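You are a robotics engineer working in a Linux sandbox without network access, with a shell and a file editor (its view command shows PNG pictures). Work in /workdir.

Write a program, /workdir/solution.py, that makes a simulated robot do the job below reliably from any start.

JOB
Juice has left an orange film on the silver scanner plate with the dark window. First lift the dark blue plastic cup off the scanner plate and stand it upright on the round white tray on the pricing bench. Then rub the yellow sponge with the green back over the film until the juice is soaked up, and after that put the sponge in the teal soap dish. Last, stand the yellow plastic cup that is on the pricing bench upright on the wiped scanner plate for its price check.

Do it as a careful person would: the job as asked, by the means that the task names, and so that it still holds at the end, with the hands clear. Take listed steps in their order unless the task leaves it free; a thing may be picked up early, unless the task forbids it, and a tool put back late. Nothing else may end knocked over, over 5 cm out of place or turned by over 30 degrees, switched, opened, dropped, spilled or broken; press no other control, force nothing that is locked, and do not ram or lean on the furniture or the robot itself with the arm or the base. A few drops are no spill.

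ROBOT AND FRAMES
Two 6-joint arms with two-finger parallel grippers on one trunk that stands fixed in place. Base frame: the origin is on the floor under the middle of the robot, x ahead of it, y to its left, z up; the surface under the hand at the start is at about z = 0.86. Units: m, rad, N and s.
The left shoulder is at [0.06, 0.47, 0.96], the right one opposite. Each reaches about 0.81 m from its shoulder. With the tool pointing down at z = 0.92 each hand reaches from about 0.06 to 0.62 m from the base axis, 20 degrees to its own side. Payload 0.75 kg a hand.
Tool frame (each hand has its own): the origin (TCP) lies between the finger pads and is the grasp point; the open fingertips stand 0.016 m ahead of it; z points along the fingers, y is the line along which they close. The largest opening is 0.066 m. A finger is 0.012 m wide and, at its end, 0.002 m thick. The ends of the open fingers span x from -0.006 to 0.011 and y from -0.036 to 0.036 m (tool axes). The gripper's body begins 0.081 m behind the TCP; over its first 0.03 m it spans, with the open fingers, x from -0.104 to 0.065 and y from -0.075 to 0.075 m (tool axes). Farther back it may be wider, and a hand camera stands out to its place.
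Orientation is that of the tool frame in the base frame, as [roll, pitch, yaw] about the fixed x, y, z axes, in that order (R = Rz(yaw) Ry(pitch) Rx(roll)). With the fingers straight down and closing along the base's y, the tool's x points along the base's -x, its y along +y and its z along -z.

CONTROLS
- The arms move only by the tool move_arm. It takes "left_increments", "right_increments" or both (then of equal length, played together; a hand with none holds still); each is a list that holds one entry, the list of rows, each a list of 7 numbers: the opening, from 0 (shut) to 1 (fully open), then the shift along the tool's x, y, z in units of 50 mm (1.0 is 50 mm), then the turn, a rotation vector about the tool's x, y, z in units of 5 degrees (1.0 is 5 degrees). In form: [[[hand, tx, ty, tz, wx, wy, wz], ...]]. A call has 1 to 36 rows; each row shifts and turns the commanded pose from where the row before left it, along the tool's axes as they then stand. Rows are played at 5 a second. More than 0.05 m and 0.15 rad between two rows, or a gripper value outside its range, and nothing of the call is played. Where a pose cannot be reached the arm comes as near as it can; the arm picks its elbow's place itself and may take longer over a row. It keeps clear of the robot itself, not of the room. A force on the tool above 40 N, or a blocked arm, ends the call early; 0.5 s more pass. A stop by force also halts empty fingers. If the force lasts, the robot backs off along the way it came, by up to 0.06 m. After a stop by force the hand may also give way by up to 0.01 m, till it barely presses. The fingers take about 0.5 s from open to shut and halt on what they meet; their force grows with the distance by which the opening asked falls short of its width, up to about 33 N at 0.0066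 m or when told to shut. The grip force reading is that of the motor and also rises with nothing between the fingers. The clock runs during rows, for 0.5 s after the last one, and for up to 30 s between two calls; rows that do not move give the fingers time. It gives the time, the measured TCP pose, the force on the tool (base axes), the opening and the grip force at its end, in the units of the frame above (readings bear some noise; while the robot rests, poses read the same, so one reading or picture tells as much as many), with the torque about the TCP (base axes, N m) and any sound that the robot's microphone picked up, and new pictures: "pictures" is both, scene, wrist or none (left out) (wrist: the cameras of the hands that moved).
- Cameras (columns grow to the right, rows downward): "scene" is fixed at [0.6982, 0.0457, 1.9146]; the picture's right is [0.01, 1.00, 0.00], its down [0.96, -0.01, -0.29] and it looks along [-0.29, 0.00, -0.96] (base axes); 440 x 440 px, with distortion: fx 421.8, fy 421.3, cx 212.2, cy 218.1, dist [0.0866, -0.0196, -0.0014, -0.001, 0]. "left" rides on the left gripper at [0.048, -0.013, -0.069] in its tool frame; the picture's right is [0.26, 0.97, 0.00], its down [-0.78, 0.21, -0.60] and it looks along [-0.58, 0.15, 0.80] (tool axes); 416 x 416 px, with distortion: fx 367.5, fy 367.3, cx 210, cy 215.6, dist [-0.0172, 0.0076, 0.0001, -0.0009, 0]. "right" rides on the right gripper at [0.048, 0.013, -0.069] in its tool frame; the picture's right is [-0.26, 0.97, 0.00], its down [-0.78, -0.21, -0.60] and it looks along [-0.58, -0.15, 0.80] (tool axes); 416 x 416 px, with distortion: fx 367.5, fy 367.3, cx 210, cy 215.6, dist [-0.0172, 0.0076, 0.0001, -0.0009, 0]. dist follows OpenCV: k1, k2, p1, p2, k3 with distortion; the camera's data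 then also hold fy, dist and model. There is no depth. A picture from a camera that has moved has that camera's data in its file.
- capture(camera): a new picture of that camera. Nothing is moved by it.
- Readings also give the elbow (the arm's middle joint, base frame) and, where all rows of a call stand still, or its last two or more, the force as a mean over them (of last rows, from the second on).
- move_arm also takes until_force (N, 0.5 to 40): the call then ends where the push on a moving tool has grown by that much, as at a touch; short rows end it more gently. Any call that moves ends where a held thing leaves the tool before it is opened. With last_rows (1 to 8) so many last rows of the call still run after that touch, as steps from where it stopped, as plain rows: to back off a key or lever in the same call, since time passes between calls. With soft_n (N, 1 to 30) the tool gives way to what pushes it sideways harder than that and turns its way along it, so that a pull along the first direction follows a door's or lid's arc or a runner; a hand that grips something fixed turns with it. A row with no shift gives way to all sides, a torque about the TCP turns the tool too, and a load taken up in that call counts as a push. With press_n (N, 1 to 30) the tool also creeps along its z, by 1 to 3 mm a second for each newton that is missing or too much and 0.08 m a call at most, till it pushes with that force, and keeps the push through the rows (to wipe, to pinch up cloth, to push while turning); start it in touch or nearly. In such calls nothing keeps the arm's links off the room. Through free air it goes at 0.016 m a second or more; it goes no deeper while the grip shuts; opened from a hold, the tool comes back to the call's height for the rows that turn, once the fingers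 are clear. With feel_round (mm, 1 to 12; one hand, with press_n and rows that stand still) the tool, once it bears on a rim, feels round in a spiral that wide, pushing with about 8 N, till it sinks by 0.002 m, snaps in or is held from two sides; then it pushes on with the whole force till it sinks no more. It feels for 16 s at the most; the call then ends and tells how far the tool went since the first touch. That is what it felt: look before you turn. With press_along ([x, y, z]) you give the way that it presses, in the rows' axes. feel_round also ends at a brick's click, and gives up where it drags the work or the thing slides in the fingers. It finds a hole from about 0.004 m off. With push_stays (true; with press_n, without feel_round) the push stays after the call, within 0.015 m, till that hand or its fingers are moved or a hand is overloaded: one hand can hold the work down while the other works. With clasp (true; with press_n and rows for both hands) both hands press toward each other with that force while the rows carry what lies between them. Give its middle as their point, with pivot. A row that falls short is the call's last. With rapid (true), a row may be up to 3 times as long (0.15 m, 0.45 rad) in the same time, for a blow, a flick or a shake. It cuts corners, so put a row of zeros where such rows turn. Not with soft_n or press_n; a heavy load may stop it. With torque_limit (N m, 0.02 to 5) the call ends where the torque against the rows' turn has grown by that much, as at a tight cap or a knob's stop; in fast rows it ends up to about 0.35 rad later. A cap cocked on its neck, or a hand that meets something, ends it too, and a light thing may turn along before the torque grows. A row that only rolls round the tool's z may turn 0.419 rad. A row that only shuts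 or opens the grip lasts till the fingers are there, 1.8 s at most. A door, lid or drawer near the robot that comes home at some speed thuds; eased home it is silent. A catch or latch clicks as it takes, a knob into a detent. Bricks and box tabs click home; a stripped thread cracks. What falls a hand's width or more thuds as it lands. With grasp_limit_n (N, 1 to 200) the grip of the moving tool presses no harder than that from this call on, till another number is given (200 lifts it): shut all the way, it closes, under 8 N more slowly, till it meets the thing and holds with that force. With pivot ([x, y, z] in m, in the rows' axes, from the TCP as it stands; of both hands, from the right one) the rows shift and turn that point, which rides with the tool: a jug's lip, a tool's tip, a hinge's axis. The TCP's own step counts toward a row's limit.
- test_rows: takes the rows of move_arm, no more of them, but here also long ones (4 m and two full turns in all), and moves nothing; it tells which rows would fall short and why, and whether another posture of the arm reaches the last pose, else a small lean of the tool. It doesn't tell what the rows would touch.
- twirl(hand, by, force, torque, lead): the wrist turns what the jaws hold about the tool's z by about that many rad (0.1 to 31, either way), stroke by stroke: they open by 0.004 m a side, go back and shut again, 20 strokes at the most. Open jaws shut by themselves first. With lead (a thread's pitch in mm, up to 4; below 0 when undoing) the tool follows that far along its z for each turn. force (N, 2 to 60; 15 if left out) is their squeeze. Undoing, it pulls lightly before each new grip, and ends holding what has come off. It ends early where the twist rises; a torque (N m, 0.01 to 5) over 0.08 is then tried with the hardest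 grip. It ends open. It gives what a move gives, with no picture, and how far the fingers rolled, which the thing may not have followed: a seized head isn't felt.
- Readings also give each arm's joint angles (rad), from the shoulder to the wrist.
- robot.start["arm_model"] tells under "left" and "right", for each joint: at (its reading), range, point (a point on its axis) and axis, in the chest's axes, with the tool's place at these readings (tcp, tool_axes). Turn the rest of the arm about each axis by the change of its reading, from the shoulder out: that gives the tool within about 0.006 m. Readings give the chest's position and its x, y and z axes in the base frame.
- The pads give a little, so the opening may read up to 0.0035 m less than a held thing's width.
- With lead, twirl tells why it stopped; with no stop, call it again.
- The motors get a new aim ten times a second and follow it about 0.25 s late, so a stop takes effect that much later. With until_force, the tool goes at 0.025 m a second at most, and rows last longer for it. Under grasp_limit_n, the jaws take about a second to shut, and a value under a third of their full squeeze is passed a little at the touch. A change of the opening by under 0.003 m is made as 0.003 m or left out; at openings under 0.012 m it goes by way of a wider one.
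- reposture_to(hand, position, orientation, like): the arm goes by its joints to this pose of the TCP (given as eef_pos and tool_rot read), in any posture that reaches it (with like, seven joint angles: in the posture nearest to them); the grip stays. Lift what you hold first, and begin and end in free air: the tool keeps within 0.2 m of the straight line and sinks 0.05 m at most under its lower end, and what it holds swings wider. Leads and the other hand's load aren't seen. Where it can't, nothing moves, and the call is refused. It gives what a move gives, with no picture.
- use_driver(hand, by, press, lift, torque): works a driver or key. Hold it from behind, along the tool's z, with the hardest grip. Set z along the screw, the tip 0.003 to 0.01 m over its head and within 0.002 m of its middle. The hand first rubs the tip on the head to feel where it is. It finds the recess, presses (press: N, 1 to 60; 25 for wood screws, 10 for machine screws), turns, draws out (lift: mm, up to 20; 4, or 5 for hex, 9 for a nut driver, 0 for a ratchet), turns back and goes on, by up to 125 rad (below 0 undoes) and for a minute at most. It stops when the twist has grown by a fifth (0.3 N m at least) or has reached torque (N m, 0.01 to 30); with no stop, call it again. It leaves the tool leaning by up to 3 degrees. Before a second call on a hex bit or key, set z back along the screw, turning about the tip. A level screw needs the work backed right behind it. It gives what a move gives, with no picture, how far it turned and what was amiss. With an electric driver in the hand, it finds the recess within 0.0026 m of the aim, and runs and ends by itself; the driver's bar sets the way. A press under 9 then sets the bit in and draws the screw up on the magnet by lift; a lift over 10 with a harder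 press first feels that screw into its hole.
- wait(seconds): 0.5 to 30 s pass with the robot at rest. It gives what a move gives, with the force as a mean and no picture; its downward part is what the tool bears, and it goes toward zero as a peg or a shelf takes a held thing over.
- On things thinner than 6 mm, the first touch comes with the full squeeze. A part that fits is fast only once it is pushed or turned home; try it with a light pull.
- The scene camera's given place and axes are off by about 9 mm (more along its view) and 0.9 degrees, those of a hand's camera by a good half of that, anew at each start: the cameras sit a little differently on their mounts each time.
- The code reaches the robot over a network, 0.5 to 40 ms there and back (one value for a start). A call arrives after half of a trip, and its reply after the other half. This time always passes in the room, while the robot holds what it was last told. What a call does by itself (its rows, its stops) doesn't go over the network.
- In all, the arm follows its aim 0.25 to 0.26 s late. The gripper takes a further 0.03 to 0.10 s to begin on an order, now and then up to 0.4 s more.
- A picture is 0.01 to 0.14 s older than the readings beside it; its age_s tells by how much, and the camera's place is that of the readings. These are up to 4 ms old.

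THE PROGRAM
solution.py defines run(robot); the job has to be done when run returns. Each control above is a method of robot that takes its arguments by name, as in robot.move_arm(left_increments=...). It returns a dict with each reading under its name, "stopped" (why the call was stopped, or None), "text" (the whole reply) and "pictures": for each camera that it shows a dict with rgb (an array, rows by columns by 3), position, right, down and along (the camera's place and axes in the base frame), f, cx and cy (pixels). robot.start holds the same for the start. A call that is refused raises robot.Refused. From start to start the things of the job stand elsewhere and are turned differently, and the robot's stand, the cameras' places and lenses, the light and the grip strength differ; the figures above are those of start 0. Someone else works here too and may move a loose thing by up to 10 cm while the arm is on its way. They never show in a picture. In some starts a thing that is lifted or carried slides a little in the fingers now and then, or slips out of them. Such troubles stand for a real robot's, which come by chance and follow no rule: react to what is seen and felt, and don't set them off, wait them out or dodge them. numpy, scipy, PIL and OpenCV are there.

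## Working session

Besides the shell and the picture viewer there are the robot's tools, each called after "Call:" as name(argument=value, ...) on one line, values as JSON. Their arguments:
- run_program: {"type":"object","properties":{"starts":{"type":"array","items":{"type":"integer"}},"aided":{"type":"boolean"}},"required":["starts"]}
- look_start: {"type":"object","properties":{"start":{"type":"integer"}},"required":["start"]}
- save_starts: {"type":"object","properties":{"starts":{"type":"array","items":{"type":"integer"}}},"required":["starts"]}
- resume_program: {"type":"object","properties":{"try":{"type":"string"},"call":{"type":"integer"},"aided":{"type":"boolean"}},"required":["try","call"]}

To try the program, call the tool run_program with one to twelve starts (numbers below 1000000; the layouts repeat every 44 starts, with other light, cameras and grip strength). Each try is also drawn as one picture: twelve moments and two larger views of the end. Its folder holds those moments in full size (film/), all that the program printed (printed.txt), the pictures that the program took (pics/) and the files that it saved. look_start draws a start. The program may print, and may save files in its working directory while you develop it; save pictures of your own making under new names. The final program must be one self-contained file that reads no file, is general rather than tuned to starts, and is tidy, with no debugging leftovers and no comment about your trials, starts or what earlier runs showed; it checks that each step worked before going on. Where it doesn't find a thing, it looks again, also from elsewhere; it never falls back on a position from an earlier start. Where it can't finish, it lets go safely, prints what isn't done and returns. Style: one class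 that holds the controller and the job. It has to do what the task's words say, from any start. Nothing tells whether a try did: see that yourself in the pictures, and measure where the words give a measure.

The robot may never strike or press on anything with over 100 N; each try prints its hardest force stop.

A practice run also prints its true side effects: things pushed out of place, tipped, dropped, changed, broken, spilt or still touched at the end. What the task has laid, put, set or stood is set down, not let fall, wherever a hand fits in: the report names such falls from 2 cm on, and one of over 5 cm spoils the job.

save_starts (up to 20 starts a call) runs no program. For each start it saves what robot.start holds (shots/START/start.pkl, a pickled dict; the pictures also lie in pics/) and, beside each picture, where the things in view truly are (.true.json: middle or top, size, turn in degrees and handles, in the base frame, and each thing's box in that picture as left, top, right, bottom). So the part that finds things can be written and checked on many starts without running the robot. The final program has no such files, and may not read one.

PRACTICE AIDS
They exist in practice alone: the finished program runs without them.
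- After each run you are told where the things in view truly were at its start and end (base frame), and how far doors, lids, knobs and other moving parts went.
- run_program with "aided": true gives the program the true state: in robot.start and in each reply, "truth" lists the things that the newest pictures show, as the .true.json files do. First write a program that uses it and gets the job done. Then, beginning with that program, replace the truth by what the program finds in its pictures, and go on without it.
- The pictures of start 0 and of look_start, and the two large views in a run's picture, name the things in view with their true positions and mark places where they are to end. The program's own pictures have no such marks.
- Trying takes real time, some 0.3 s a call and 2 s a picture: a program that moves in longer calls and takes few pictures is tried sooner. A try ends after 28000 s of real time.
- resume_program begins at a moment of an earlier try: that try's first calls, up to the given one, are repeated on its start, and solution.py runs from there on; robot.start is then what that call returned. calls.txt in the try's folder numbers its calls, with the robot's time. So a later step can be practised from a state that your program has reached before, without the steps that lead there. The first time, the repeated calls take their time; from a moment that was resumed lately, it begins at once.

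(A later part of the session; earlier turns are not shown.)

View /tmp/a8.png

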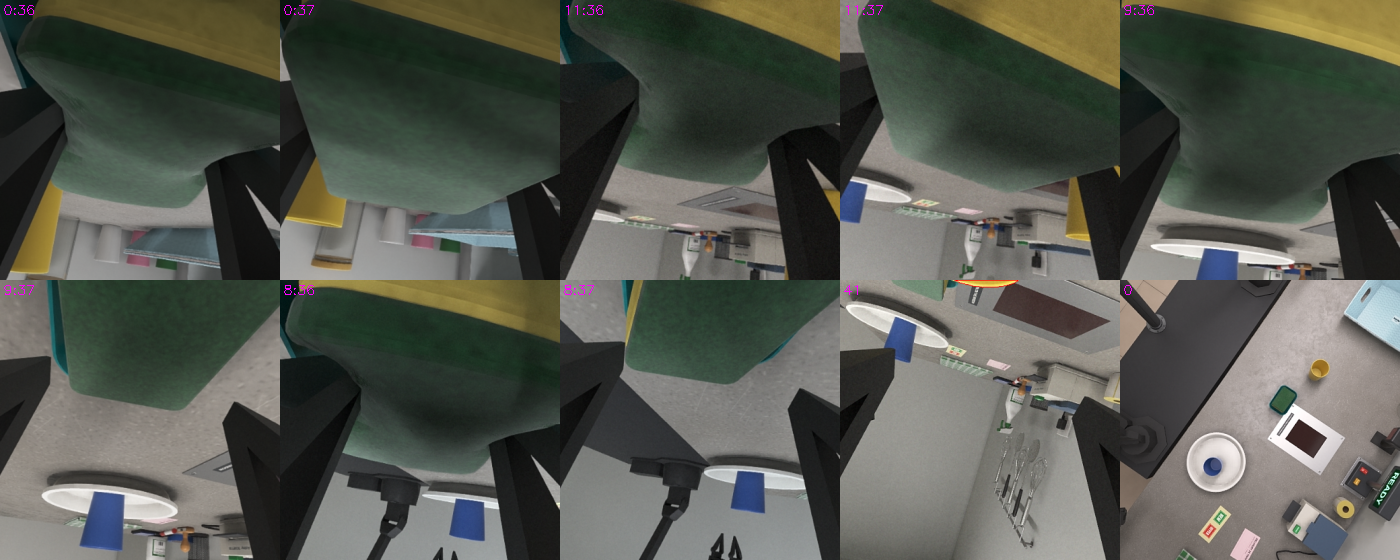

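```bash
cd /workdir; ls; ls dev; wc -l dev/p*.py; cat dev/build.sh; cat dev/ed.py
```

```text
dev
pics
runs
shots
solution.py
start0
base.py
build.sh
e1.py
e2.py
ed.py
geo.py
lay.py
mont.py
p1_geometry.py
p2_vision.py
p3_arm.py
p4_job.py
p4_old.py
p5_debug.py
show.py
sum.py
t_vis.py
vw.py
x1.py
x2.py
  154 dev/p1_geometry.py
  267 dev/p2_vision.py
  203 dev/p3_arm.py
  543 dev/p4_job.py
  446 dev/p4_old.py
   52 dev/p5_debug.py
 1665 total
#!/bin/bash
cd /workdir
if [ "$1" = final ]; then cat dev/p1_geometry.py dev/p2_vision.py dev/p3_arm.py dev/p4_job.py | grep -v '^ *dbg(' > solution.py
else cat dev/p1_geometry.py dev/p2_vision.py dev/p3_arm.py dev/p4_job.py dev/p5_debug.py $1 > solution.py; fi
python3 -c "import runpy; runpy.run_path('solution.py')"
def sub(f,a,b):
    p='/workdir/dev/'+{1:'p1_geometry.py',2:'p2_vision.py',3:'p3_arm.py',4:'p4_job.py',5:'p5_debug.py'}[f]; s=open(p).read()
    if isinstance(a,tuple):
        i=s.index(a[0]); j=s.index(a[1],i+1) if a[1] else len(s); s=s[:i]+b+s[j:]
    else:
        assert s.count(a)==1,(s.count(a),a); s=s.replace(a,b)
    open(p,'w').write(s)
```

```bash
cd /workdir; cat dev/p1_geometry.py dev/p2_vision.py
```

```text
"""Clear the scanner plate, sponge the juice off it and set the yellow cup on it.

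The cameras and both wrists are first calibrated on the fingers and on the plate.
Things are found by fitting their shapes to the pictures, and every grasp is chosen
so that one hold reaches all the places where the thing has to go.
Poses are 4 x 4 matrices in the base frame; a thing's origin is the middle of its foot.
"""
from itertools import product
from types import SimpleNamespace

import cv2
import numpy as np
from scipy.ndimage import gaussian_filter1d, map_coordinates
from scipy.optimize import least_squares
from scipy.spatial.transform import Rotation


# ---------------------------------------------------------------- geometry

def frame(position=(0, 0, 0), turn=(0, 0, 0)):
    """Pose from a position and a rotation vector."""
    pose = np.eye(4)
    pose[:3, :3] = cv2.Rodrigues(np.array(turn, float))[0]
    pose[:3, 3] = position
    return pose


def about_y(angle):
    return frame(turn=(0, angle, 0))


def about_z(angle):
    return frame(turn=(0, 0, angle))


def level(x, y, z, yaw=0.0):
    return frame((x, y, z), (0, 0, yaw))


def raised(pose, height):
    return frame((0, 0, height)) @ pose


def at_height(pose, z):
    return raised(pose, z - pose[2, 3])


def nudged(pose, change):
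    """The pose shifted and turned in its own axes by a 6-vector."""
    return pose @ frame(change[:3], change[3:])


def leaning(position, heading, tilt):
    """Tool pose whose fingers lean from straight down by `tilt` toward `heading`."""
    return level(*position, heading) @ about_y(np.pi - tilt)


def apply(pose, points):
    return np.asarray(points) @ pose[:3, :3].T + pose[:3, 3]


def turn_of(pose):
    return Rotation.from_matrix(pose[:3, :3]).as_rotvec()


def yaw_of(pose):
    """Heading of a level thing or of a leaning tool."""
    return np.arctan2(-pose[0, 1], pose[1, 1])


def gap(a, b):
    """Horizontal distance between two poses."""
    return np.linalg.norm(a[:2, 3] - b[:2, 3])


def wrap(angle, period=2 * np.pi):
    return (angle + period / 2) % period - period / 2


def ring(radius, z, count=32):
    angle = np.arange(count) * 2 * np.pi / count
    return np.c_[radius * np.cos(angle), radius * np.sin(angle), np.full(count, z)]


def rounded(length, width, radius, z):
    """Outline of a rectangle with round corners."""
    angle = np.linspace(0, np.pi / 2, 6)
    corner = np.c_[length / 2 - radius * (1 - np.cos(angle)),
                   width / 2 - radius * (1 - np.sin(angle)), np.full(6, z)]
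    return np.vstack([corner * (sx, sy, 1) for sx, sy in product((1, -1), repeat=2)])


def edge_marks(corners, count):
    """Rows of (point, direction) along a chain of edges; the bright side is on the left."""
    share = np.linspace(0.1, 0.9, count)[:, None]
    corners = np.asarray(corners, float)
    return np.vstack([np.c_[a + share * (b - a), np.tile(b - a, (count, 1))]
                      for a, b in zip(corners, corners[1:])])


def rectangle(length, width):
    signs = np.array([(1, 1, 0), (-1, 1, 0), (-1, -1, 0), (1, -1, 0), (1, 1, 0)])
    return signs * (length / 2, width / 2, 0)


# ---------------------------------------------------------------- the things and the hand

BENCH_Z = 0.86
PLATE_Z = BENCH_Z + 0.002
WORK_AREA = ((0.17, -0.75), (0.86, 0.75))
PLATE_SIZE, WINDOW_SIZE = (0.28, 0.20), (0.15, 0.11)
TRAY_RADIUS, TRAY_HEIGHT, TRAY_FLOOR = 0.125, 0.03, 0.006
CUP_RADIUS, CUP_FOOT, CUP_HEIGHT = 0.036, 0.028, 0.10
SPONGE_LENGTH, SPONGE_WIDTH, SPONGE_HEIGHT = 0.095, 0.065, 0.032
DISH_LENGTH, DISH_WIDTH, DISH_HEIGHT, DISH_FLOOR = 0.125, 0.09, 0.024, 0.012

BLUE_CUP, YELLOW_CUP, SPONGE, DISH, TRAY = "blue cup", "yellow cup", "sponge", "soap dish", "tray"

# Range of hue (degrees), pale and strong saturation and least chroma, once the bench is grey.
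COLOURS = {BLUE_CUP: (205, 245, 0.24, 0.42, 0.08), YELLOW_CUP: (40, 68, 0.24, 0.45, 0.09),
           SPONGE: (95, 160, 0.16, 0.25, 0.045), DISH: (168, 198, 0.28, 0.5, 0.09)}

# Corner points of the coloured part of each thing.
CUP_SHAPE = np.vstack([ring(CUP_FOOT, 0), ring(CUP_RADIUS, CUP_HEIGHT)])
SHAPES = {BLUE_CUP: CUP_SHAPE, YELLOW_CUP: CUP_SHAPE,
          SPONGE: np.vstack([rounded(SPONGE_LENGTH, SPONGE_WIDTH, 0.008, z)
                             for z in (0.026, SPONGE_HEIGHT - 0.002)]),
          DISH: np.vstack([rounded(DISH_LENGTH - 0.014, DISH_WIDTH - 0.014, 0.018, 0),
                           rounded(DISH_LENGTH, DISH_WIDTH, 0.025, DISH_HEIGHT)])}

PLATE_MARKS = np.vstack([edge_marks(rectangle(*PLATE_SIZE), 16),
                         edge_marks(rectangle(*WINDOW_SIZE)[::-1], 20)])
TRAY_MARKS = np.c_[ring(TRAY_RADIUS, TRAY_HEIGHT, 48), np.roll(ring(0.1, 0, 48), -12, axis=0)]

# Outline of one open fingertip as the hand's camera sees it, in tool axes.
FINGERTIP = np.array([(0.0118, 0.0405, 0.0028), (0.0096, 0.0331, 0.0164),
                      (-0.0006, 0.0330, 0.0158), (-0.0132, 0.0365, -0.0185)])
FINGER_MARKS = np.vstack([edge_marks(FINGERTIP[::-1], 9), edge_marks(FINGERTIP * (1, -1, 1), 9)])
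FULL_OPENING = 0.066
TIP_LEAD = 0.016

# Convex parts of the gripper in tool axes: its rail, its spine and one open finger.
RAIL = np.array(list(product((-0.04, 0.04), (-0.078, 0, 0.078), (-0.081, -0.14))))
SPINE = np.array(list(product((-0.106, 0.067), (-0.032, 0.032), (-0.081, -0.14))))
FINGER = np.vstack([FINGERTIP, list(product((-0.03, 0.02), (0.033, 0.07), (-0.081,)))])
HAND_POINTS = np.vstack([RAIL, SPINE, list(product((0.035, 0.06), (-0.025, 0.025), (-0.06,))),
                         list(product((0.015,), (-0.06, 0.06), (-0.04,)))])
TIP_POINTS = np.array(list(product((0.01,), (-0.036, 0.036), (TIP_LEAD,))))

# What has to be kept clear of: half length and half width of a core, its rim, its height.
BULK = {BLUE_CUP: (0, 0, CUP_RADIUS, CUP_HEIGHT), YELLOW_CUP: (0, 0, CUP_RADIUS, CUP_HEIGHT),
        SPONGE: (SPONGE_LENGTH / 2, SPONGE_WIDTH / 2, 0, SPONGE_HEIGHT),
        DISH: (DISH_LENGTH / 2 - 0.02, DISH_WIDTH / 2 - 0.02, 0.02, DISH_HEIGHT),
        TRAY: (0, 0, TRAY_RADIUS, TRAY_HEIGHT)}


# ---------------------------------------------------------------- pictures

def camera_pose(picture):
    """The camera's pose as the robot tells it."""
    axes = np.column_stack([picture["right"], picture["down"], picture["along"]])
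    return frame(picture["position"], Rotation.from_matrix(axes).as_rotvec())


def make_view(picture, pose, bench_colour):
    """A picture with its camera, scaled so that the bench is grey of brightness 1."""
    rgb = cv2.GaussianBlur((picture["rgb"] / bench_colour).astype(np.float32), (0, 0), 0.7)
    hue, saturation, value = cv2.split(cv2.cvtColor(rgb, cv2.COLOR_RGB2HSV))
    masks = {}
    for name, (low, high, pale, strong, chroma) in COLOURS.items():
        tinted = (hue > low) & (hue < high) & (saturation > pale) & (saturation * value > chroma)
        count, labels = cv2.connectedComponents(tinted.astype(np.uint8))
        seeds = np.bincount(labels[tinted & (saturation > strong)], minlength=count)
        masks[name] = (seeds > 10 + 0.2 * np.bincount(labels.ravel()))[labels]
    lens = np.array([[picture["f"], 0, picture["cx"]],
                     [0, picture.get("fy", picture["f"]), picture["cy"]], [0, 0, 1]])
    return SimpleNamespace(rgb=rgb, hue=hue, saturation=saturation, value=value, masks=masks,
                           coloured=np.any(list(masks.values()), axis=0), pose=pose, lens=lens,
                           dist=np.array(picture.get("dist", np.zeros(5)), float),
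                           robot=np.zeros(value.shape, bool))


def to_pixels(view, local):
    """Pixels of points that are given in the camera's axes."""
    x, y = np.moveaxis(local[..., :2] / np.maximum(local[..., 2:], 0.005), -1, 0)
    k1, k2, p1, p2, k3 = view.dist
    r2 = np.minimum(x * x + y * y, 1.2)
    gain = 1 + r2 * (k1 + r2 * (k2 + r2 * k3)) + 2 * (p1 * y + p2 * x)
    bent = np.stack([x * gain + p2 * r2, y * gain + p1 * r2], -1)
    return bent * view.lens.diagonal()[:2] + view.lens[:2, 2]


def project(view, points):
    return to_pixels(view, apply(np.linalg.inv(view.pose), points))


def ground(view, pixels, z):
    """Where the rays through the pixels meet the height z."""
    flat = cv2.undistortPoints(np.array(pixels, float).reshape(-1, 1, 2), view.lens, view.dist)
    rays = np.c_[flat[:, 0], np.ones(len(flat))] @ view.pose[:3, :3].T
    return view.pose[:3, 3] + rays * (z - view.pose[2, 3]) / np.minimum(rays[:, 2:], -0.01)


def softened(errors, scale):
    """Errors whose squares grow only slowly beyond `scale`, so that outliers count little."""
    return np.sign(errors) * scale * np.sqrt(np.log1p(np.square(errors / scale)))


def sample(image, pixels, outside=np.nan):
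    return map_coordinates(np.asarray(image, np.float32), [pixels[..., 1], pixels[..., 0]],
                           order=1, cval=outside)


def grown(mask, pixels):
    return cv2.dilate(mask.astype(np.uint8), np.ones((2 * pixels + 1,) * 2, np.uint8)) > 0


def hull_of(pixels):
    return pixels[cv2.convexHull(pixels.astype(np.float32), returnPoints=False)[:, 0]]


def silhouette(view, points):
    """Mask of what a convex body covers in the picture."""
    mask = np.zeros(view.value.shape, np.uint8)
    cv2.fillConvexPoly(mask, np.round(hull_of(project(view, points))).astype(np.int32), 1)
    return mask > 0


def bench_grid(step, z):
    (x0, y0), (x1, y1) = WORK_AREA
    x, y = np.mgrid[x0:x1:step, y0:y1:step]
    return np.stack([x, y, np.full(x.shape, z)], -1)


def on_bench(point):
    return bool(np.all(point[:2] > WORK_AREA[0]) and np.all(point[:2] < WORK_AREA[1]))


def measure_bench_colour(picture):
    view = make_view(picture, camera_pose(picture), 1.0)
    rows, columns = np.mgrid[0:view.value.shape[0]:4, 0:view.value.shape[1]:4].reshape(2, -1)
    places = ground(view, np.c_[columns, rows], BENCH_Z)[:, :2]
    plain = np.all((places > WORK_AREA[0]) & (places < WORK_AREA[1]), axis=1)
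    plain &= view.saturation[rows, columns] < 0.4
    plain &= view.value[rows, columns] > 0.6 * np.percentile(view.value[rows, columns][plain], 70)
    return np.median(view.rgb[rows[plain], columns[plain]], axis=0)


def mark_pixels(view, marks, poses):
    """Pixels of edge marks at poses in the camera's axes, and the way to their bright side."""
    axes = np.swapaxes(poses[..., :3, :3], -1, -2)
    local = marks[:, :3] @ axes + poses[..., None, :3, 3]
    pixels = to_pixels(view, local)
    along = to_pixels(view, local + 0.01 * marks[:, 3:] @ axes) - pixels
    across = along[..., ::-1] * (1, -1)
    return pixels, across / (np.linalg.norm(across, axis=-1, keepdims=True) + 1e-9)


def edge_errors(match, pose):
    """Pixels by which matched edges miss their marks at a pose in the camera's axes."""
    offsets = to_pixels(match.view, apply(pose, match.points)) - match.pixels
    return np.sum(offsets * match.across, axis=1)


def match_edges(view, grey, marks, pose_of, spread, search):
    """Lay edge marks on a picture; `grey` is NaN where they are hidden.

    pose_of(change) gives their pose in the camera's axes, `spread` is the likely size of
    each change and `search` the first search width in pixels. Random changes are narrowed
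    down to the best ones, and then the marks are drawn onto the nearest edges.
    """
    grey = np.log(np.maximum(grey, 0) + 0.1)
    random = np.random.default_rng(0)
    change, covariance = np.zeros(len(spread)), np.diag(np.square(spread))
    for width in np.geomspace(search, 2.5, 7):
        changes = random.multivariate_normal(change, 1.5 * covariance, 200 * len(spread))
        pixels, across = mark_pixels(view, marks, np.array([pose_of(c) for c in changes]))
        contrast = sample(grey, pixels + width * across) - sample(grey, pixels - width * across)
        score = np.clip(np.nan_to_num(contrast, nan=0.08), -0.1, 0.6).sum(axis=1)
        best = changes[np.argsort(score)[-len(changes) // 20:]]
        change, covariance = best.mean(axis=0), np.cov(best.T)
    for width in (6, 4, 3):
        pixels, across = mark_pixels(view, marks, pose_of(change))
        steps = np.arange(-width, width + 0.01, 0.125)
        lines = pixels[:, None] + across[:, None] * steps[:, None]
        slope = gaussian_filter1d(sample(np.exp(grey), lines), 4, order=1) / 0.125
        peak = np.nan_to_num(slope).argmax(axis=1)
        found = (slope.max(axis=1) > 0.03) & (np.abs(steps[peak]) < width - 1)
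        match = SimpleNamespace(view=view, points=marks[found, :3], across=across[found],
                                pixels=lines[found, peak[found]])
        change = least_squares(
            lambda c: np.r_[softened(edge_errors(match, pose_of(c)), width / 5), 0.3 * c / spread],
            change, x_scale=spread).x
    good = np.abs(edge_errors(match, pose_of(change))) < 1.0
    return SimpleNamespace(view=view, points=match.points[good], across=match.across[good],
                           pixels=match.pixels[good], share=good.sum() / len(marks), change=change)


def scan_bench(view, marks, z, yaws):
    """The level pose anywhere on the bench at which edge marks show the most contrast."""
    step, border = 0.005, 40
    grid = bench_grid(step, z + marks[0, 2])
    grey = np.where(view.robot, np.nan, np.log(view.rgb.min(axis=2) + 0.1))
    flat = np.pad(sample(grey, project(view, grid)), border, constant_values=np.nan)
    windows = np.lib.stride_tricks.sliding_window_view(flat, grid.shape[:2])
    side = np.cross((0, 0, 1), marks[:, 3:])
    side *= 0.008 / np.linalg.norm(side, axis=1, keepdims=True)
    best_score, best = -np.inf, None
    for yaw in yaws:
        bright, dark = (np.rint(apply(about_z(yaw), marks[:, :3] + s)[:, :2] / step).astype(int)
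                        + border for s in (side, -side))
        score = sum(np.clip(np.nan_to_num(windows[i, j] - windows[k, m]), -0.3, 0.3)
                    for (i, j), (k, m) in zip(bright, dark))
        if score.max() > best_score:
            x, y, _ = grid[np.unravel_index(score.argmax(), score.shape)]
            best_score, best = score.max(), level(x, y, z, yaw)
    return best


def bare_grey(view):
    """Brightness of the picture, NaN on the robot and on coloured things."""
    things = cv2.morphologyEx(view.coloured.astype(np.uint8), cv2.MORPH_OPEN, np.ones((3, 3)))
    return np.where(view.robot | grown(things, 1), np.nan, view.rgb.min(axis=2))


def match_plate(view, plate):
    to_camera = np.linalg.inv(view.pose) @ plate
    match = match_edges(view, bare_grey(view), PLATE_MARKS,
                        lambda c: frame(turn=c[3:]) @ to_camera @ frame(c[:3]),
                        np.array([0.015, 0.015, 0.006, 0.03, 0.03, 0.03]),
                        0.02 * view.lens[0, 0] / to_camera[2, 3])
    return match if match.share > 0.35 else None


def match_fingers(view, mount):
    match = match_edges(view, np.minimum(view.value, 0.8), FINGER_MARKS,
                        lambda c: np.linalg.inv(frame(c) @ mount), np.full(3, 0.005), 25)
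    return match if match.share > 0.6 else None


def find_tray(view):
    rough = scan_bench(view, TRAY_MARKS, BENCH_Z, [0.0])
    to_camera = np.linalg.inv(view.pose) @ rough
    match = match_edges(view, bare_grey(view), TRAY_MARKS, lambda c: to_camera @ frame(c),
                        np.array([0.006, 0.006, 0.0001]), 5)
    return frame((*match.change[:2], 0)) @ rough if match.share > 0.4 else None


def outline_errors(view, points, pixels):
    """How far pixels lie outside (+) or inside (-) the outline of a convex body."""
    hull = hull_of(project(view, points))
    normals = (np.roll(hull, -1, axis=0) - hull)[:, ::-1] * (1, -1)
    normals /= np.linalg.norm(normals, axis=1, keepdims=True) + 1e-9
    return np.max(pixels @ normals.T - np.sum(hull * normals, axis=1), axis=1)


def blobs(view, name):
    """Patches of a thing's colour, each with the part of its outline that nothing hides."""
    mask = cv2.medianBlur(view.masks[name].astype(np.uint8), 3)
    if name == SPONGE:
        hidden = view.robot | view.masks[BLUE_CUP]
    else:
        hidden = view.robot | (view.value < 0.3) | (view.coloured & ~grown(mask, 1))
    hidden = np.pad(hidden[1:-1, 1:-1] & (mask[1:-1, 1:-1] == 0), 1, constant_values=True)
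    unclear = grown(hidden, 2)
    glare = grown(view.value > 1.2, 1) & ~hidden
    joined = grown(mask, 2) | (hidden & grown(mask, 15) & (name == DISH))
    count, labels = cv2.connectedComponents(joined.astype(np.uint8))
    for label in np.unique(labels[mask > 0]):
        patch = mask * (labels == label)
        span = cv2.fillConvexPoly(patch.copy(), cv2.convexHull(cv2.findNonZero(patch)), 1)
        patch |= span & (glare | unclear)
        contours = cv2.findContours(patch, cv2.RETR_EXTERNAL, cv2.CHAIN_APPROX_NONE)[0]
        cv2.drawContours(patch, contours, -1, 1, cv2.FILLED)
        outline = np.vstack(contours)[:, 0]
        outline = outline[(grown(span == 0, 2) & ~unclear)[outline[:, 1], outline[:, 0]]]
        middle = ground(view, np.argwhere(patch).mean(axis=0)[::-1],
                        BENCH_Z + SHAPES[name][:, 2].mean())[0]
        scale = np.linalg.norm(middle - view.pose[:3, 3]) / view.lens[0, 0]
        if len(outline) > 20 and patch.sum() * scale ** 2 > 0.0008 and on_bench(middle):
            yield SimpleNamespace(mask=patch > 0, hidden=hidden, middle=middle,
                                  outline=outline[::1 + len(outline) // 200])


def fit_shape(view, blob, shape, guess):
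    """Slide and turn a shape from a guessed pose onto a blob; gives (quality, pose)."""
    spread = np.array([0.04, 0.04, 0.002, 1.0, 0.6])  # shift, yaw, blur of the blob's edge
    size = np.sqrt(blob.mask.sum())
    weight = 4 / np.sqrt(len(blob.outline))

    def pose_of(change):
        return level(*(guess[:3, 3] + change[:3]), change[3]) @ frame(-guess[:3, 3]) @ guess

    def misses(change):
        return outline_errors(view, apply(pose_of(change), shape), blob.outline) + change[4]

    change = np.zeros(5)
    for scale in (size / 8, 0.6 + size / 200):
        change = least_squares(lambda c: np.r_[weight * softened(misses(c), scale), c / spread],
                               change, x_scale=spread, max_nfev=20).x
    body = silhouette(view, apply(pose_of(change), shape))
    overlap = np.sum(body & blob.mask) / np.sum((body & ~blob.hidden) | blob.mask)
    on_outline = np.mean(np.abs(misses(change)) < 1 + size / 100)
    return overlap * (0.5 + 0.5 * on_outline), pose_of(change)


def find_thing(view, name, last=None):
    """Pose of a thing that stands on the bench in the usual way, or None."""
    if name == TRAY:
        return find_tray(view)
    yaws = (0.0, 1.05, 2.1) if name in (SPONGE, DISH) else (0.0,)
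    fits = []
    for blob in blobs(view, name):
        guesses = [level(*blob.middle[:2], BENCH_Z, yaw) for yaw in yaws]
        for guess in ([] if last is None else [last]) + guesses:
            fits.append(fit_shape(view, blob, SHAPES[name], guess))
            if fits[-1][0] > 0.88:
                break
    quality, pose = max(fits, key=lambda fit: fit[0], default=(0, None))
    dbg('find', name, [round(f[0], 2) for f in fits], pose)
    return pose if quality > 0.72 and on_bench(pose[:3, 3]) else None
```

```bash
cd /workdir; cat dev/p3_arm.py
```

```text
def find_film(view, plate):
    """Points of the plate, in its axes, that are orange, and the share of it that is in view."""
    x, y = np.mgrid[-0.135:0.135:FILM_CELL, -0.095:0.095:FILM_CELL]
    cells = np.stack([x, y, np.zeros(x.shape)], -1)
    pixels = project(view, apply(plate, cells))
    red, green, blue = np.moveaxis(view.rgb, -1, 0)
    orange = (red > 0.56) & (red - blue > 0.14) & (green - blue > 0.05) & (red - green > 0.04)
    seen = sample(view.robot | grown(view.coloured, 3), pixels, outside=1) < 0.1
    film = seen & (sample(orange, pixels, outside=0) > 0.5)
    film = cv2.morphologyEx(film.astype(np.uint8), cv2.MORPH_OPEN, np.ones((2, 2))) > 0
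    return cells[film], seen.mean()


# ---------------------------------------------------------------- the arms

FILM_CELL = 0.002
MOVING_JOINTS = [0, 1, 3, 4, 5, 6]
STRAIGHT_MARGIN = 0.025  # nearer to straight, the joints' friction reads as an overload
TRAVEL_Z = 1.05
HOVER = 0.045
SPONGE_TIPS = 0.011  # height of the fingertips over the foot of a held sponge
RUB_DEPTH = 0.005  # the soft arm presses with a few newtons when aimed this far below the plate
DETOUR = 12.0  # what it costs a plan to set a thing down and grasp it anew

# The opening before a grasp, the squeeze, and how near its aim the tool has to come.
CUP_GRIP = SimpleNamespace(opening=0.5, force=18, leeway=0.004)
GRIPS = {BLUE_CUP: CUP_GRIP, YELLOW_CUP: CUP_GRIP,
         SPONGE: SimpleNamespace(opening=1.0, force=8, leeway=0.002)}
HOSTS = {BLUE_CUP: TRAY, SPONGE: DISH}


def make_arm(side, start):
    """Sizes, limits and state of one arm: waist, shoulder, elbow and a three-joint wrist."""
    model = start["arm_model"][side]
    mirror = np.sign(model["axis"][0][2])
    signs = np.array([mirror, 1, 1, mirror, 1, mirror])
    joints = np.array(model["at"])[MOVING_JOINTS] * signs
    shoulder, elbow, wrist = np.array(model["point"])[[1, 3, 5]]
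    upper = apply(about_z(-joints[0]), elbow - shoulder)
    arm = SimpleNamespace(
        side=side, signs=signs, shoulder=shoulder + start["chest position"],
        lengths=np.linalg.norm([upper, wrist - elbow, model["tcp"] - wrist], axis=1),
        crook=np.arctan2(upper[0], upper[2]) - joints[1],
        limits=np.array(model["range"])[MOVING_JOINTS],
        offsets=np.zeros(6),  # true joint angles less their readings
        mount=None,  # the hand camera's pose in tool axes
        aim=joints, sense=np.zeros(6), trim=np.zeros(6), opening=1.0, load=None)
    arm.command = joints - joint_lag(arm, joints, arm.sense)
    return arm


def links(arm, joints):
    """Poses of the waist, the elbow, the wrist and the tool."""
    upper, fore, hand = arm.lengths
    waist = level(*arm.shoulder, joints[0])
    elbow = waist @ about_y(joints[1] + arm.crook) @ frame((0, 0, upper), (0, joints[2] - arm.crook, 0))
    wrist = elbow @ level(0, 0, fore, joints[3])
    return waist, elbow, wrist, wrist @ about_y(joints[4]) @ level(0, 0, hand, joints[5])


def forward(arm, joints):
    return links(arm, joints)[-1]


def inverse(arm, pose):
    """Joint angles for a pose, drawn in level if it is too far, and the reach left to spare."""
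    upper, fore, hand = arm.lengths
    x, y, z = pose[:3, 3] - hand * pose[:3, 2] - arm.shoulder
    longest = upper + fore - STRAIGHT_MARGIN
    out = min(np.hypot(x, y), np.sqrt(longest ** 2 - z ** 2))
    bend = np.arccos((out ** 2 + z ** 2 - upper ** 2 - fore ** 2) / (2 * upper * fore))
    lean = np.arctan2(out, z) - np.arctan2(fore * np.sin(bend), upper + fore * np.cos(bend))
    waist = np.arctan2(y, x)
    wrist = (about_z(waist) @ about_y(lean + bend)).T @ pose
    joints = np.array([waist, lean - arm.crook, bend + arm.crook,
                       np.arctan2(wrist[1, 2], wrist[0, 2]), np.arccos(np.clip(wrist[2, 2], -1, 1)),
                       np.arctan2(wrist[2, 1], -wrist[2, 0])])
    return joints, longest - np.linalg.norm((x, y, z))


def arm_mask(view, arm, joints, width, whole):
    """What the fingers, or the whole arm, cover in a picture."""
    *chain, tool = links(arm, joints)
    finger = FINGER - (0, (FULL_OPENING - width) / 2, 0)
    parts = [apply(tool, finger), apply(tool, finger * (1, -1, 1))]
    if whole:
        girth = np.vstack([ring(0.04, -0.02, 8), ring(0.04, 0.02, 8)])
        chain = [link[:3, 3] for link in chain] + [apply(tool, (0, 0, -0.11))]
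        parts += [apply(tool, RAIL), apply(tool, SPINE)]
        parts += [np.vstack([girth + a, girth + b]) for a, b in zip(chain, chain[1:])]
    return np.any([silhouette(view, part) for part in parts], axis=0)


def bearing(arm, pose):
    """Direction from the shoulder to a pose."""
    return np.arctan2(pose[1, 3] - arm.shoulder[1], pose[0, 3] - arm.shoulder[0])


def strain(arm, pose):
    """How awkward a pose is for the arm; infinite if it cannot be taken."""
    joints, spare = inverse(arm, pose)
    room = np.minimum(joints - arm.limits[:, 0], arm.limits[:, 1] - joints).min()
    if spare < 0 or room < 0.06 or joints[4] < 0.17 or abs(joints[3]) > 2.0:
        return np.inf
    return (max(0, 1 - spare / 0.015) ** 2 + 3 * max(0, 1 - joints[4] / 0.45) ** 2
            + 0.1 * joints[5] ** 2 + 0.2 * joints[3] ** 2)


def joint_lag(arm, joints, sense):
    """How far weight and friction keep the joints off their command after a move in this sense."""
    waist, elbow, wrist, tool = links(arm, joints)
    hand = apply(tool, (0.01, 0, -0.12))
    lever = (hand + wrist[:3, 3] / 2 + elbow[:3, 3] - 2.5 * arm.shoulder) @ waist[:3, 0]
    _, pitch, roll = np.cross(hand - wrist[:3, 3], (0, 0, -1)) @ wrist[:3, :3]
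    sag = np.array([0, 3.5 + 25 * lever, 7.9, 140 * roll, 140 * pitch - 1.5, 0])
    friction = np.array([2.6, 5 + 17 * lever, 7.5, 2.7, 3.3, 2.7])
    return (sag - friction * sense) / 1000


def line(start, end, step):
    """Poses along a straight line."""
    change = np.linalg.inv(start) @ end
    shift, turn = change[:3, 3], turn_of(change)
    count = int(max(np.linalg.norm(shift), 0.25 * np.linalg.norm(turn)) / step) + 1
    return [start @ frame(shift * k / count, turn * k / count) for k in range(1, count + 1)]


def swing(arm, start, end, step):
    """Poses on a way on which the wrist swings round the shoulder, easing in and out."""
    def polar(pose):
        wrist = pose @ frame((0, 0, -arm.lengths[2]))
        waist = bearing(arm, wrist)
        lean = about_z(-yaw_of(pose)) @ pose @ about_y(np.pi)
        return np.r_[waist, gap(wrist, frame(arm.shoulder)), pose[2, 3],
                     wrap(yaw_of(pose) - waist), turn_of(lean)]

    a, b = polar(start), polar(end)
    length = np.linalg.norm((b - a) * (max(a[1], b[1]) + 0.1, 1, 1, 0.25, 0.25, 0.25, 0.25))
    share = np.linspace(0, 1, int(1.3 * length / step) + 2)[1:]
    poses = []
    for s in share - 0.1 * np.sin(2 * np.pi * share):
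        waist, out, z, heading, *lean = a + s * (b - a)
        wrist = level(*arm.shoulder, waist) @ level(out, 0, 0, heading) @ frame(turn=lean)
        poses.append(at_height(wrist @ about_y(np.pi) @ frame((0, 0, arm.lengths[2])), z))
    return poses


def clearance(points, things):
    """Least distance from points to the given things."""
    least = np.inf
    for name, pose in things.items():
        half_x, half_y, rim, height = BULK[name]
        local = (points - pose[:3, 3]) @ pose[:3, :3]
        beside = np.hypot(*np.maximum(np.abs(local[:, :2]) - (half_x, half_y), 0).T) - rim
        least = min(least, np.maximum(beside, np.abs(local[:, 2] - height / 2) - height / 2).min())
    return least


def cup_hold(tilt, side):
    """The tool's pose in a cup's axes when it pinches the wall below the rim.

    The leaning inner finger spans a chord of the wall, which is centred on the cup.
    """
    taper = (CUP_RADIUS - CUP_FOOT) / CUP_HEIGHT
    sin, cos, slope = np.sin(tilt), np.cos(tilt), np.tan(tilt + 0.1)
    dip = min(0.036, (0.042 - 0.014 * cos) / slope)
    chord = dip * slope + 0.014 * cos
    depth = dip - 0.011 * sin - TIP_LEAD * cos
    radius = CUP_RADIUS - taper * depth - 0.001 - chord ** 2 / (16 * CUP_RADIUS)
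    place = (chord / 2 - 0.003 * cos - TIP_LEAD * sin, side * radius, CUP_HEIGHT - depth)
    return frame(place, (-side * taper, 0, 0)) @ about_y(np.pi - tilt)


def sponge_hold(tilt):
    """The tool's pose in the sponge's axes when it grips its long sides."""
    return leaning((-0.002, 0, SPONGE_TIPS + TIP_LEAD * np.cos(tilt) + 0.01 * np.sin(tilt)), 0, tilt)


def straddle(hold, side):
    """Tool poses in the sponge's axes that bring the open fingers round it.

    It barely fits between them, so one finger goes down first and pushes it along.
    """
    tips = frame((0, 0, -SPONGE_TIPS)) @ hold
    return [frame((0, side * y, z), (-side * roll, 0, 0)) @ tips
            for y, z, roll in ((0.0055, 0.05, 0.33), (0.0055, 0.033, 0.33), (-0.003, 0.033, 0.33),
                               (-0.008, 0.022, 0), (-0.008, SPONGE_TIPS, 0))]


def holds_for(name):
    """(tilt, hold) for each way to hold a thing."""
    if name == SPONGE:
        return [(tilt, sponge_hold(tilt)) for tilt in np.radians(np.arange(0, 46, 5))]
    return [(tilt, cup_hold(tilt, side)) for tilt in np.radians(np.arange(15, 61, 5)) for side in (1, -1)]


def turns(arm, name, pose):
    """The poses of a thing that look like the given one and that an arm may come at."""
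    if name == SPONGE:
        return [pose, pose @ about_z(np.pi)]
    return [level(*pose[:3, 3], bearing(arm, pose) + slant) for slant in np.radians(np.arange(-80, 81, 20))]
```

```bash
cd /workdir; sed -n 1,330p dev/p4_job.py
```

```text
# ---------------------------------------------------------------- controller and job

class ScannerJob:
    """Moves the arms, keeps track of the things and does the four steps in order.

    A RuntimeError means that an attempt has gone wrong; the step then looks anew and retries.
    """

    def __init__(self, robot):
        self.robot = robot
        self.reading = robot.start
        self.arms = [make_arm(side, robot.start) for side in ("left", "right")]
        for arm in self.arms:
            camera = camera_pose(robot.start["pictures"][arm.side])
            arm.mount = arm.told_mount = np.linalg.inv(self.tool(arm)) @ camera
        self.scene_camera = camera_pose(robot.start["pictures"]["scene"])
        self.bench_colours = {}
        self.things = {}
        self.plate = None
        self.overview = None
        self.film = None

    # ------------------------------------------------------------ moving

    def read_joints(self, arm):
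        return np.array(self.reading[f"{arm.side}_joint angles"])[MOVING_JOINTS] * arm.signs

    def tool(self, arm):
        """Where the tool truly is."""
        return forward(arm, self.read_joints(arm) + arm.offsets)

    def aimed(self, arm):
        """Where the tool was last meant to be."""
        return forward(arm, arm.aim + arm.offsets)

    def width(self, arm):
        return self.reading[f"{arm.side}_gripper_width"]

    def play(self, arm, commands, **options):
        """Send joint commands as rows; raises if the robot ends them early."""
        rows, pose = [], forward(arm, arm.command)
        for command in commands:
            for following in line(pose, forward(arm, command), 0.036):
                change = np.linalg.inv(pose) @ following
                rows.append(np.r_[arm.opening, change[:3, 3] / 0.05,
                                  np.degrees(turn_of(change)) / 5].tolist())
                pose = following
        arm.command = commands[-1]
        for first in range(0, len(rows), 36):
            options[f"{arm.side}_increments"] = [rows[first:first + 36]]
            self.reading = self.robot.move_arm(**options)
            if self.reading["stopped"] or "out of reach" in self.reading["text"]:
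                arm.command = arm.aim = self.read_joints(arm)
                arm.sense, arm.trim = np.zeros(6), np.zeros(6)
                raise RuntimeError(f"{arm.side} arm: {self.reading['stopped'] or 'out of reach'}")

    def follow(self, arm, poses):
        """Move through poses, leading each joint by what its friction holds back."""
        commands, turned_at = [], self.read_joints(arm)
        for pose in poses:
            aim = inverse(arm, pose)[0] - arm.offsets
            moving = np.abs(aim - turned_at) > 0.003
            arm.sense = np.where(moving, np.sign(aim - turned_at), arm.sense)
            turned_at = np.where(moving, aim, turned_at)
            arm.trim = arm.trim * np.exp(-2 * np.abs(aim - arm.aim).max())
            arm.aim = aim
            commands.append(aim + arm.trim - joint_lag(arm, aim, arm.sense))
        self.play(arm, commands + commands[-1:])
        dbg('follow', self, arm, len(poses))

    def settle(self, arm, sideways, otherwise):
        """Trim the command until the tool is this near its aim, along its y and otherwise."""
        for _ in range(4):
            miss = (np.linalg.inv(self.aimed(arm)) @ self.tool(arm))[:3, 3]
            if np.all(np.abs(miss) < (otherwise, sideways, otherwise)):
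                return
            error = arm.aim - self.read_joints(arm)
            error[np.abs(error) < 0.0015] = 0
            short = error * arm.sense > 0
            arm.sense = np.where(short | (error == 0), arm.sense, 0.9 * np.sign(error))
            arm.trim = np.clip(arm.trim + error * short, -0.03, 0.03)
            self.play(arm, [arm.aim + arm.trim - joint_lag(arm, arm.aim, arm.sense)] * 2)
            dbg('settle', self, arm, 0)

    def slide(self, arm, *goals, step=0.012):
        """Move in straight lines through the goals."""
        ends = [self.aimed(arm), *goals]
        self.follow(arm, [pose for a, b in zip(ends, goals) for pose in line(a, b, step)])

    def relax(self, arm):
        """Stop pushing: aim at the place where the tool has come to rest."""
        arm.aim, arm.sense, arm.trim = self.read_joints(arm), np.zeros(6), np.zeros(6)
        self.play(arm, [arm.aim - joint_lag(arm, arm.aim, arm.sense)])

    def set_opening(self, arm, opening, **options):
        arm.opening = opening
        self.play(arm, [arm.command] * 2, **options)
        dbg('open', self, arm, opening)

    def others(self, *names):
        return {name: pose for name, pose in self.things.items() if name not in names}

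    def travel(self, arm, goal):
        """Rise, swing over and come down to the goal, clear of the things on the way."""
        start, height, step = self.aimed(arm), TRAVEL_Z, 0.026
        if arm.load:
            step = 0.016
            load = apply(np.linalg.inv(arm.load.hold), SHAPES[arm.load.name] * (1, 1, 0))
            points, obstacles = np.vstack([HAND_POINTS, load]), self.others(arm.load.name)
            for height in max(start[2, 3], goal[2, 3]) + np.arange(0, 0.14, 0.01):
                way = swing(arm, at_height(start, height), at_height(goal, height), step)
                if clearance(np.vstack([apply(pose, points) for pose in way]), obstacles) > 0.02:
                    break
        up, over = (at_height(pose, max(height, pose[2, 3])) for pose in (start, goal))
        self.follow(arm, line(start, up, 0.02) + swing(arm, up, over, step) + line(over, goal, 0.016))

    def park(self, arm):
        """Take the hand out to its side, where it hides nothing."""
        heading = np.sign(arm.shoulder[1]) * 0.9
        spot = apply(level(*arm.shoulder[:2], TRAVEL_Z + 0.02, heading), (0.26, 0, 0))
        if gap(self.aimed(arm), frame(spot)) > 0.03:
            self.travel(arm, leaning(spot, heading, 0.1))

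    # ------------------------------------------------------------ seeing

    def look(self, arm=None):
        """A new view from an arm's hand camera, or from the scene camera."""
        camera = arm.side if arm else "scene"
        picture = self.robot.capture(camera=camera)["pictures"][camera]
        if camera not in self.bench_colours:
            self.bench_colours[camera] = measure_bench_colour(picture)
        pose = self.tool(arm) @ arm.mount if arm else self.scene_camera
        view = make_view(picture, pose, self.bench_colours[camera])
        for shown in [arm] if arm else self.arms:
            view.robot |= arm_mask(view, shown, self.read_joints(shown) + shown.offsets,
                                   self.width(shown), whole=arm is None)
        view.robot = grown(view.robot, 4 if arm else 2)
        dbg('view', camera, view, picture)
        return view

    def viewpoint(self, arm, target, slant):
        """A pose from which the hand camera sees a target, `slant` off the arm's own direction."""
        for heading in bearing(arm, target) + slant * np.array([1, 0.6, 0.3, 0]):
            for tilt in np.arange(-0.1, 0.8, 0.05):
                camera = leaning((0, 0, TRAVEL_Z), heading, tilt) @ arm.mount
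                ray = camera[:3, 2] * (target[2, 3] - camera[2, 3]) / camera[2, 2]
                x, y, _ = target[:3, 3] - camera[:3, 3] - ray
                pose = leaning((x, y, TRAVEL_Z), heading, tilt)
                if strain(arm, pose) < 1 and gap(pose, frame(arm.shoulder)) > 0.2:
                    return pose
        return None

    def views_of(self, arm, target, slants):
        """Views of a target from a hand camera, each from another side."""
        for slant in slants:
            pose = self.viewpoint(arm, target, slant)
            if pose is not None:
                self.travel(arm, pose)
                self.reading = self.robot.wait(seconds=0.5)
                yield self.look(arm)

    def nearest_arm(self, pose):
        return min(self.arms, key=lambda arm: gap(pose, frame(arm.shoulder)))

    def calibrate(self):
        """Find the plate, and from it and the fingers the errors of cameras and wrists."""
        for arm in self.arms:
            self.park(arm)
        view = self.look()
        self.plate = scan_bench(view, PLATE_MARKS[::3], PLATE_Z, np.radians(np.arange(-90, 90, 5)))
        overhead = match_plate(view, self.plate)
        if overhead is None:
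            raise RuntimeError("the scanner plate was not found")
        for arm in self.arms:
            arm.finger_matches, arm.plate_matches = [], []
        for arm in self.arms:
            for view in self.views_of(arm, self.plate, (0.8, 0, -0.8, -0.4, 0.4)):
                fingers = match_fingers(view, arm.told_mount)
                if fingers:
                    arm.finger_matches.append(fingers)
                    if len(arm.finger_matches) == 1:
                        arm.mount = frame(fingers.change) @ arm.told_mount
                        view = self.look(arm)
                plate = match_plate(view, self.plate)
                dbg('cal', arm.side, fingers and fingers.share, plate and plate.share)
                if plate:
                    arm.plate_matches.append((self.read_joints(arm), plate))
                if arm.finger_matches and len(arm.plate_matches) >= 3:
                    break
            self.park(arm)
        self.adjust(overhead)

    def adjust(self, overhead):
        """Fit the plate's pose, the cameras' mounts and the joints' offsets to all matched edges."""
        per_arm = [0.02, 0.004, 0.004, 0.04, 0.04, 0.04] + [0.005] * 3 + [0.007] * 3
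        spread = np.array([0.03, 0.03, 0.1] + [0.006, 0.006, 0.01] + [0.01] * 3 + per_arm * 2)
        rough = self.plate

        def errors(change):
            self.plate = rough @ level(*change[:2], 0, change[2])
            self.scene_camera = nudged(overhead.view.pose, change[3:9])
            misses = [2 * edge_errors(overhead, np.linalg.inv(self.scene_camera) @ self.plate)]
            for arm, part in zip(self.arms, change[9:].reshape(2, -1)):
                arm.offsets, arm.mount = part[:6], nudged(arm.told_mount, part[6:])
                misses += [edge_errors(match, np.linalg.inv(arm.mount)) for match in arm.finger_matches]
                for joints, match in arm.plate_matches:
                    camera = forward(arm, joints + arm.offsets) @ arm.mount
                    misses.append(edge_errors(match, np.linalg.inv(camera) @ self.plate))
            return np.concatenate(misses)

        change = np.zeros(len(spread))
        for scale in (20, 1.5):
            change = least_squares(lambda c: np.r_[softened(errors(c), scale) / 3, c / spread],
                                   change, x_scale=spread, max_nfev=25).x
        miss = np.median(np.abs(errors(change)))
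        dbg('adjust', miss, np.percentile(np.abs(errors(change)), 90), self.plate, np.round(change[3:] * 1e3).astype(int).tolist())
        if miss > 1.5:
            raise RuntimeError("the views of the scanner plate do not agree")

    def survey(self):
        """Clear the view and find all the things anew."""
        for arm in self.arms:
            self.park(arm)
        self.overview = self.look()
        self.things = {}
        for name in (TRAY, DISH, BLUE_CUP, YELLOW_CUP, SPONGE):
            self.note(name, find_thing(self.overview, name))
        dbg('survey', self.things)

    def note(self, name, pose):
        """Record where a thing was seen, if it was."""
        if pose is not None:
            rise = (BENCH_Z if name in (TRAY, DISH) else self.floor_under(pose)) - pose[2, 3]
            ray = self.scene_camera[:3, 3] - pose[:3, 3]
            self.things[name] = frame(ray * rise / ray[2]) @ pose
        return pose is not None

    def need(self, *names):
        for name in names:
            if name not in self.things:
                raise RuntimeError(f"the {name} was not found")

    def on_plate(self, pose, margin):
        local = np.linalg.inv(self.plate) @ pose
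        return bool(np.all(np.abs(local[:2, 3]) < np.array(PLATE_SIZE) / 2 - margin))

    def floor_under(self, pose):
        if TRAY in self.things and gap(pose, self.things[TRAY]) < TRAY_RADIUS:
            return BENCH_Z + TRAY_FLOOR
        if DISH in self.things and gap(pose, self.things[DISH]) < DISH_WIDTH / 2:
            return BENCH_Z + DISH_FLOOR
        return PLATE_Z if self.on_plate(pose, 0) else BENCH_Z

    def sight(self, arm, name, expected):
        """The thing's pose as the hand camera sees it; raises if it is not where expected."""
        pose = find_thing(self.look(arm), name, expected)
        if pose is None or gap(pose, expected) > 0.02:
            raise RuntimeError(f"the {name} is no longer where it was")
        yaw = yaw_of(expected)
        if name == SPONGE:
            yaw += wrap(yaw_of(pose) - yaw, np.pi)
        return level(*pose[:3, 3], yaw)

    def holds(self, arm):
        """Whether the load is still between the fingers."""
        view = self.look(arm)
        pose = self.tool(arm) @ np.linalg.inv(arm.load.hold)
        body = silhouette(view, apply(pose, SHAPES[arm.load.name])) & ~view.robot
        dbg('holds', view.masks[arm.load.name][body].mean(), pose)
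        return self.width(arm) > 0.002 and view.masks[arm.load.name][body].mean() > 0.6

    def inspect_plate(self, arm, slants):
        """Find what there is of the film, with a hand camera and from above."""
        views = [self.look(), *self.views_of(arm, self.plate @ frame((-0.04, 0, 0)), slants)]
        self.film = np.vstack([find_film(view, self.plate)[0] for view in views])
        dbg('film', [len(find_film(view, self.plate)[0]) for view in views], len(self.film) and (self.film.min(axis=0), self.film.max(axis=0)))

    # ------------------------------------------------------------ planning

    def cost(self, arm, poses, name):
        """How hard it is to take the given poses with, or at, the named thing."""
        worst = 0
        for pose in poses:
            worst = max(worst, strain(arm, pose))
            if worst == np.inf:
                return worst
        body = np.vstack([apply(pose, HAND_POINTS) for pose in poses])
        room = min(clearance(body, self.others(name)), body[:, 2].min() - BENCH_Z)
        return np.inf if room < 0.004 else worst + (max(0, 0.025 - room) / 0.01) ** 2

    def cheapest(self, arm, name, hold, places):
        """(cost, pose) of the best way to have a thing, in this hold, at a (cost, pose) place."""
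        best = (np.inf, None)
        for extra, place in sorted(places, key=lambda place: place[0]):
            if extra >= best[0]:
                break
            for pose in turns(arm, name, place):
                cost = extra + self.cost(arm, [raised(pose @ hold, HOVER), pose @ hold], name)
                if cost < best[0]:
                    best = (cost, pose)
        return best

    def goal_places(self, arm, name):
        """(cost, pose) places where a thing is to end; a cup may stop short of the middle."""
        if name == SPONGE:
            return [(0, raised(self.things[DISH], DISH_FLOOR))]
        middle = raised(self.things[TRAY], TRAY_FLOOR) if name == BLUE_CUP else self.plate
        toward = about_z(bearing(arm, middle))[:3, 0]
        return [((short / 0.03) ** 2, frame(-short * toward) @ middle)
                for short in np.arange(0, 0.071, 0.01)]

    def rest_places(self, arm, name):
        """(cost, pose) places on the bare bench where a thing can wait for a new grasp."""
        view, places = self.overview, []
        bare = (view.saturation < 0.15) & (np.abs(view.value - 0.95) < 0.4)
        for x, y in product(np.arange(0.3, 0.51, 0.04), np.arange(-0.28, 0.29, 0.04)):
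            spot = level(x, y, BENCH_Z)
            round_it = apply(spot, np.vstack([ring(radius, 0) for radius in (0.02, 0.04, 0.06)]))
            if (sample(bare, project(view, round_it), outside=0).mean() > 0.95
                    and clearance(round_it, self.others(name)) > 0.015 and not self.on_plate(spot, -0.06)):
                farthest = max(gap(spot, frame(each.shoulder)) for each in self.arms)
                places.append((DETOUR + (farthest / 0.6) ** 8, spot))
        return places

    def strokes(self, arm, hold):
        """(cost, poses) of the sponge that rub it from side to side over the film."""
        best = (np.inf, None)
        middle = frame(apply(self.plate, self.film.mean(axis=0)))
```

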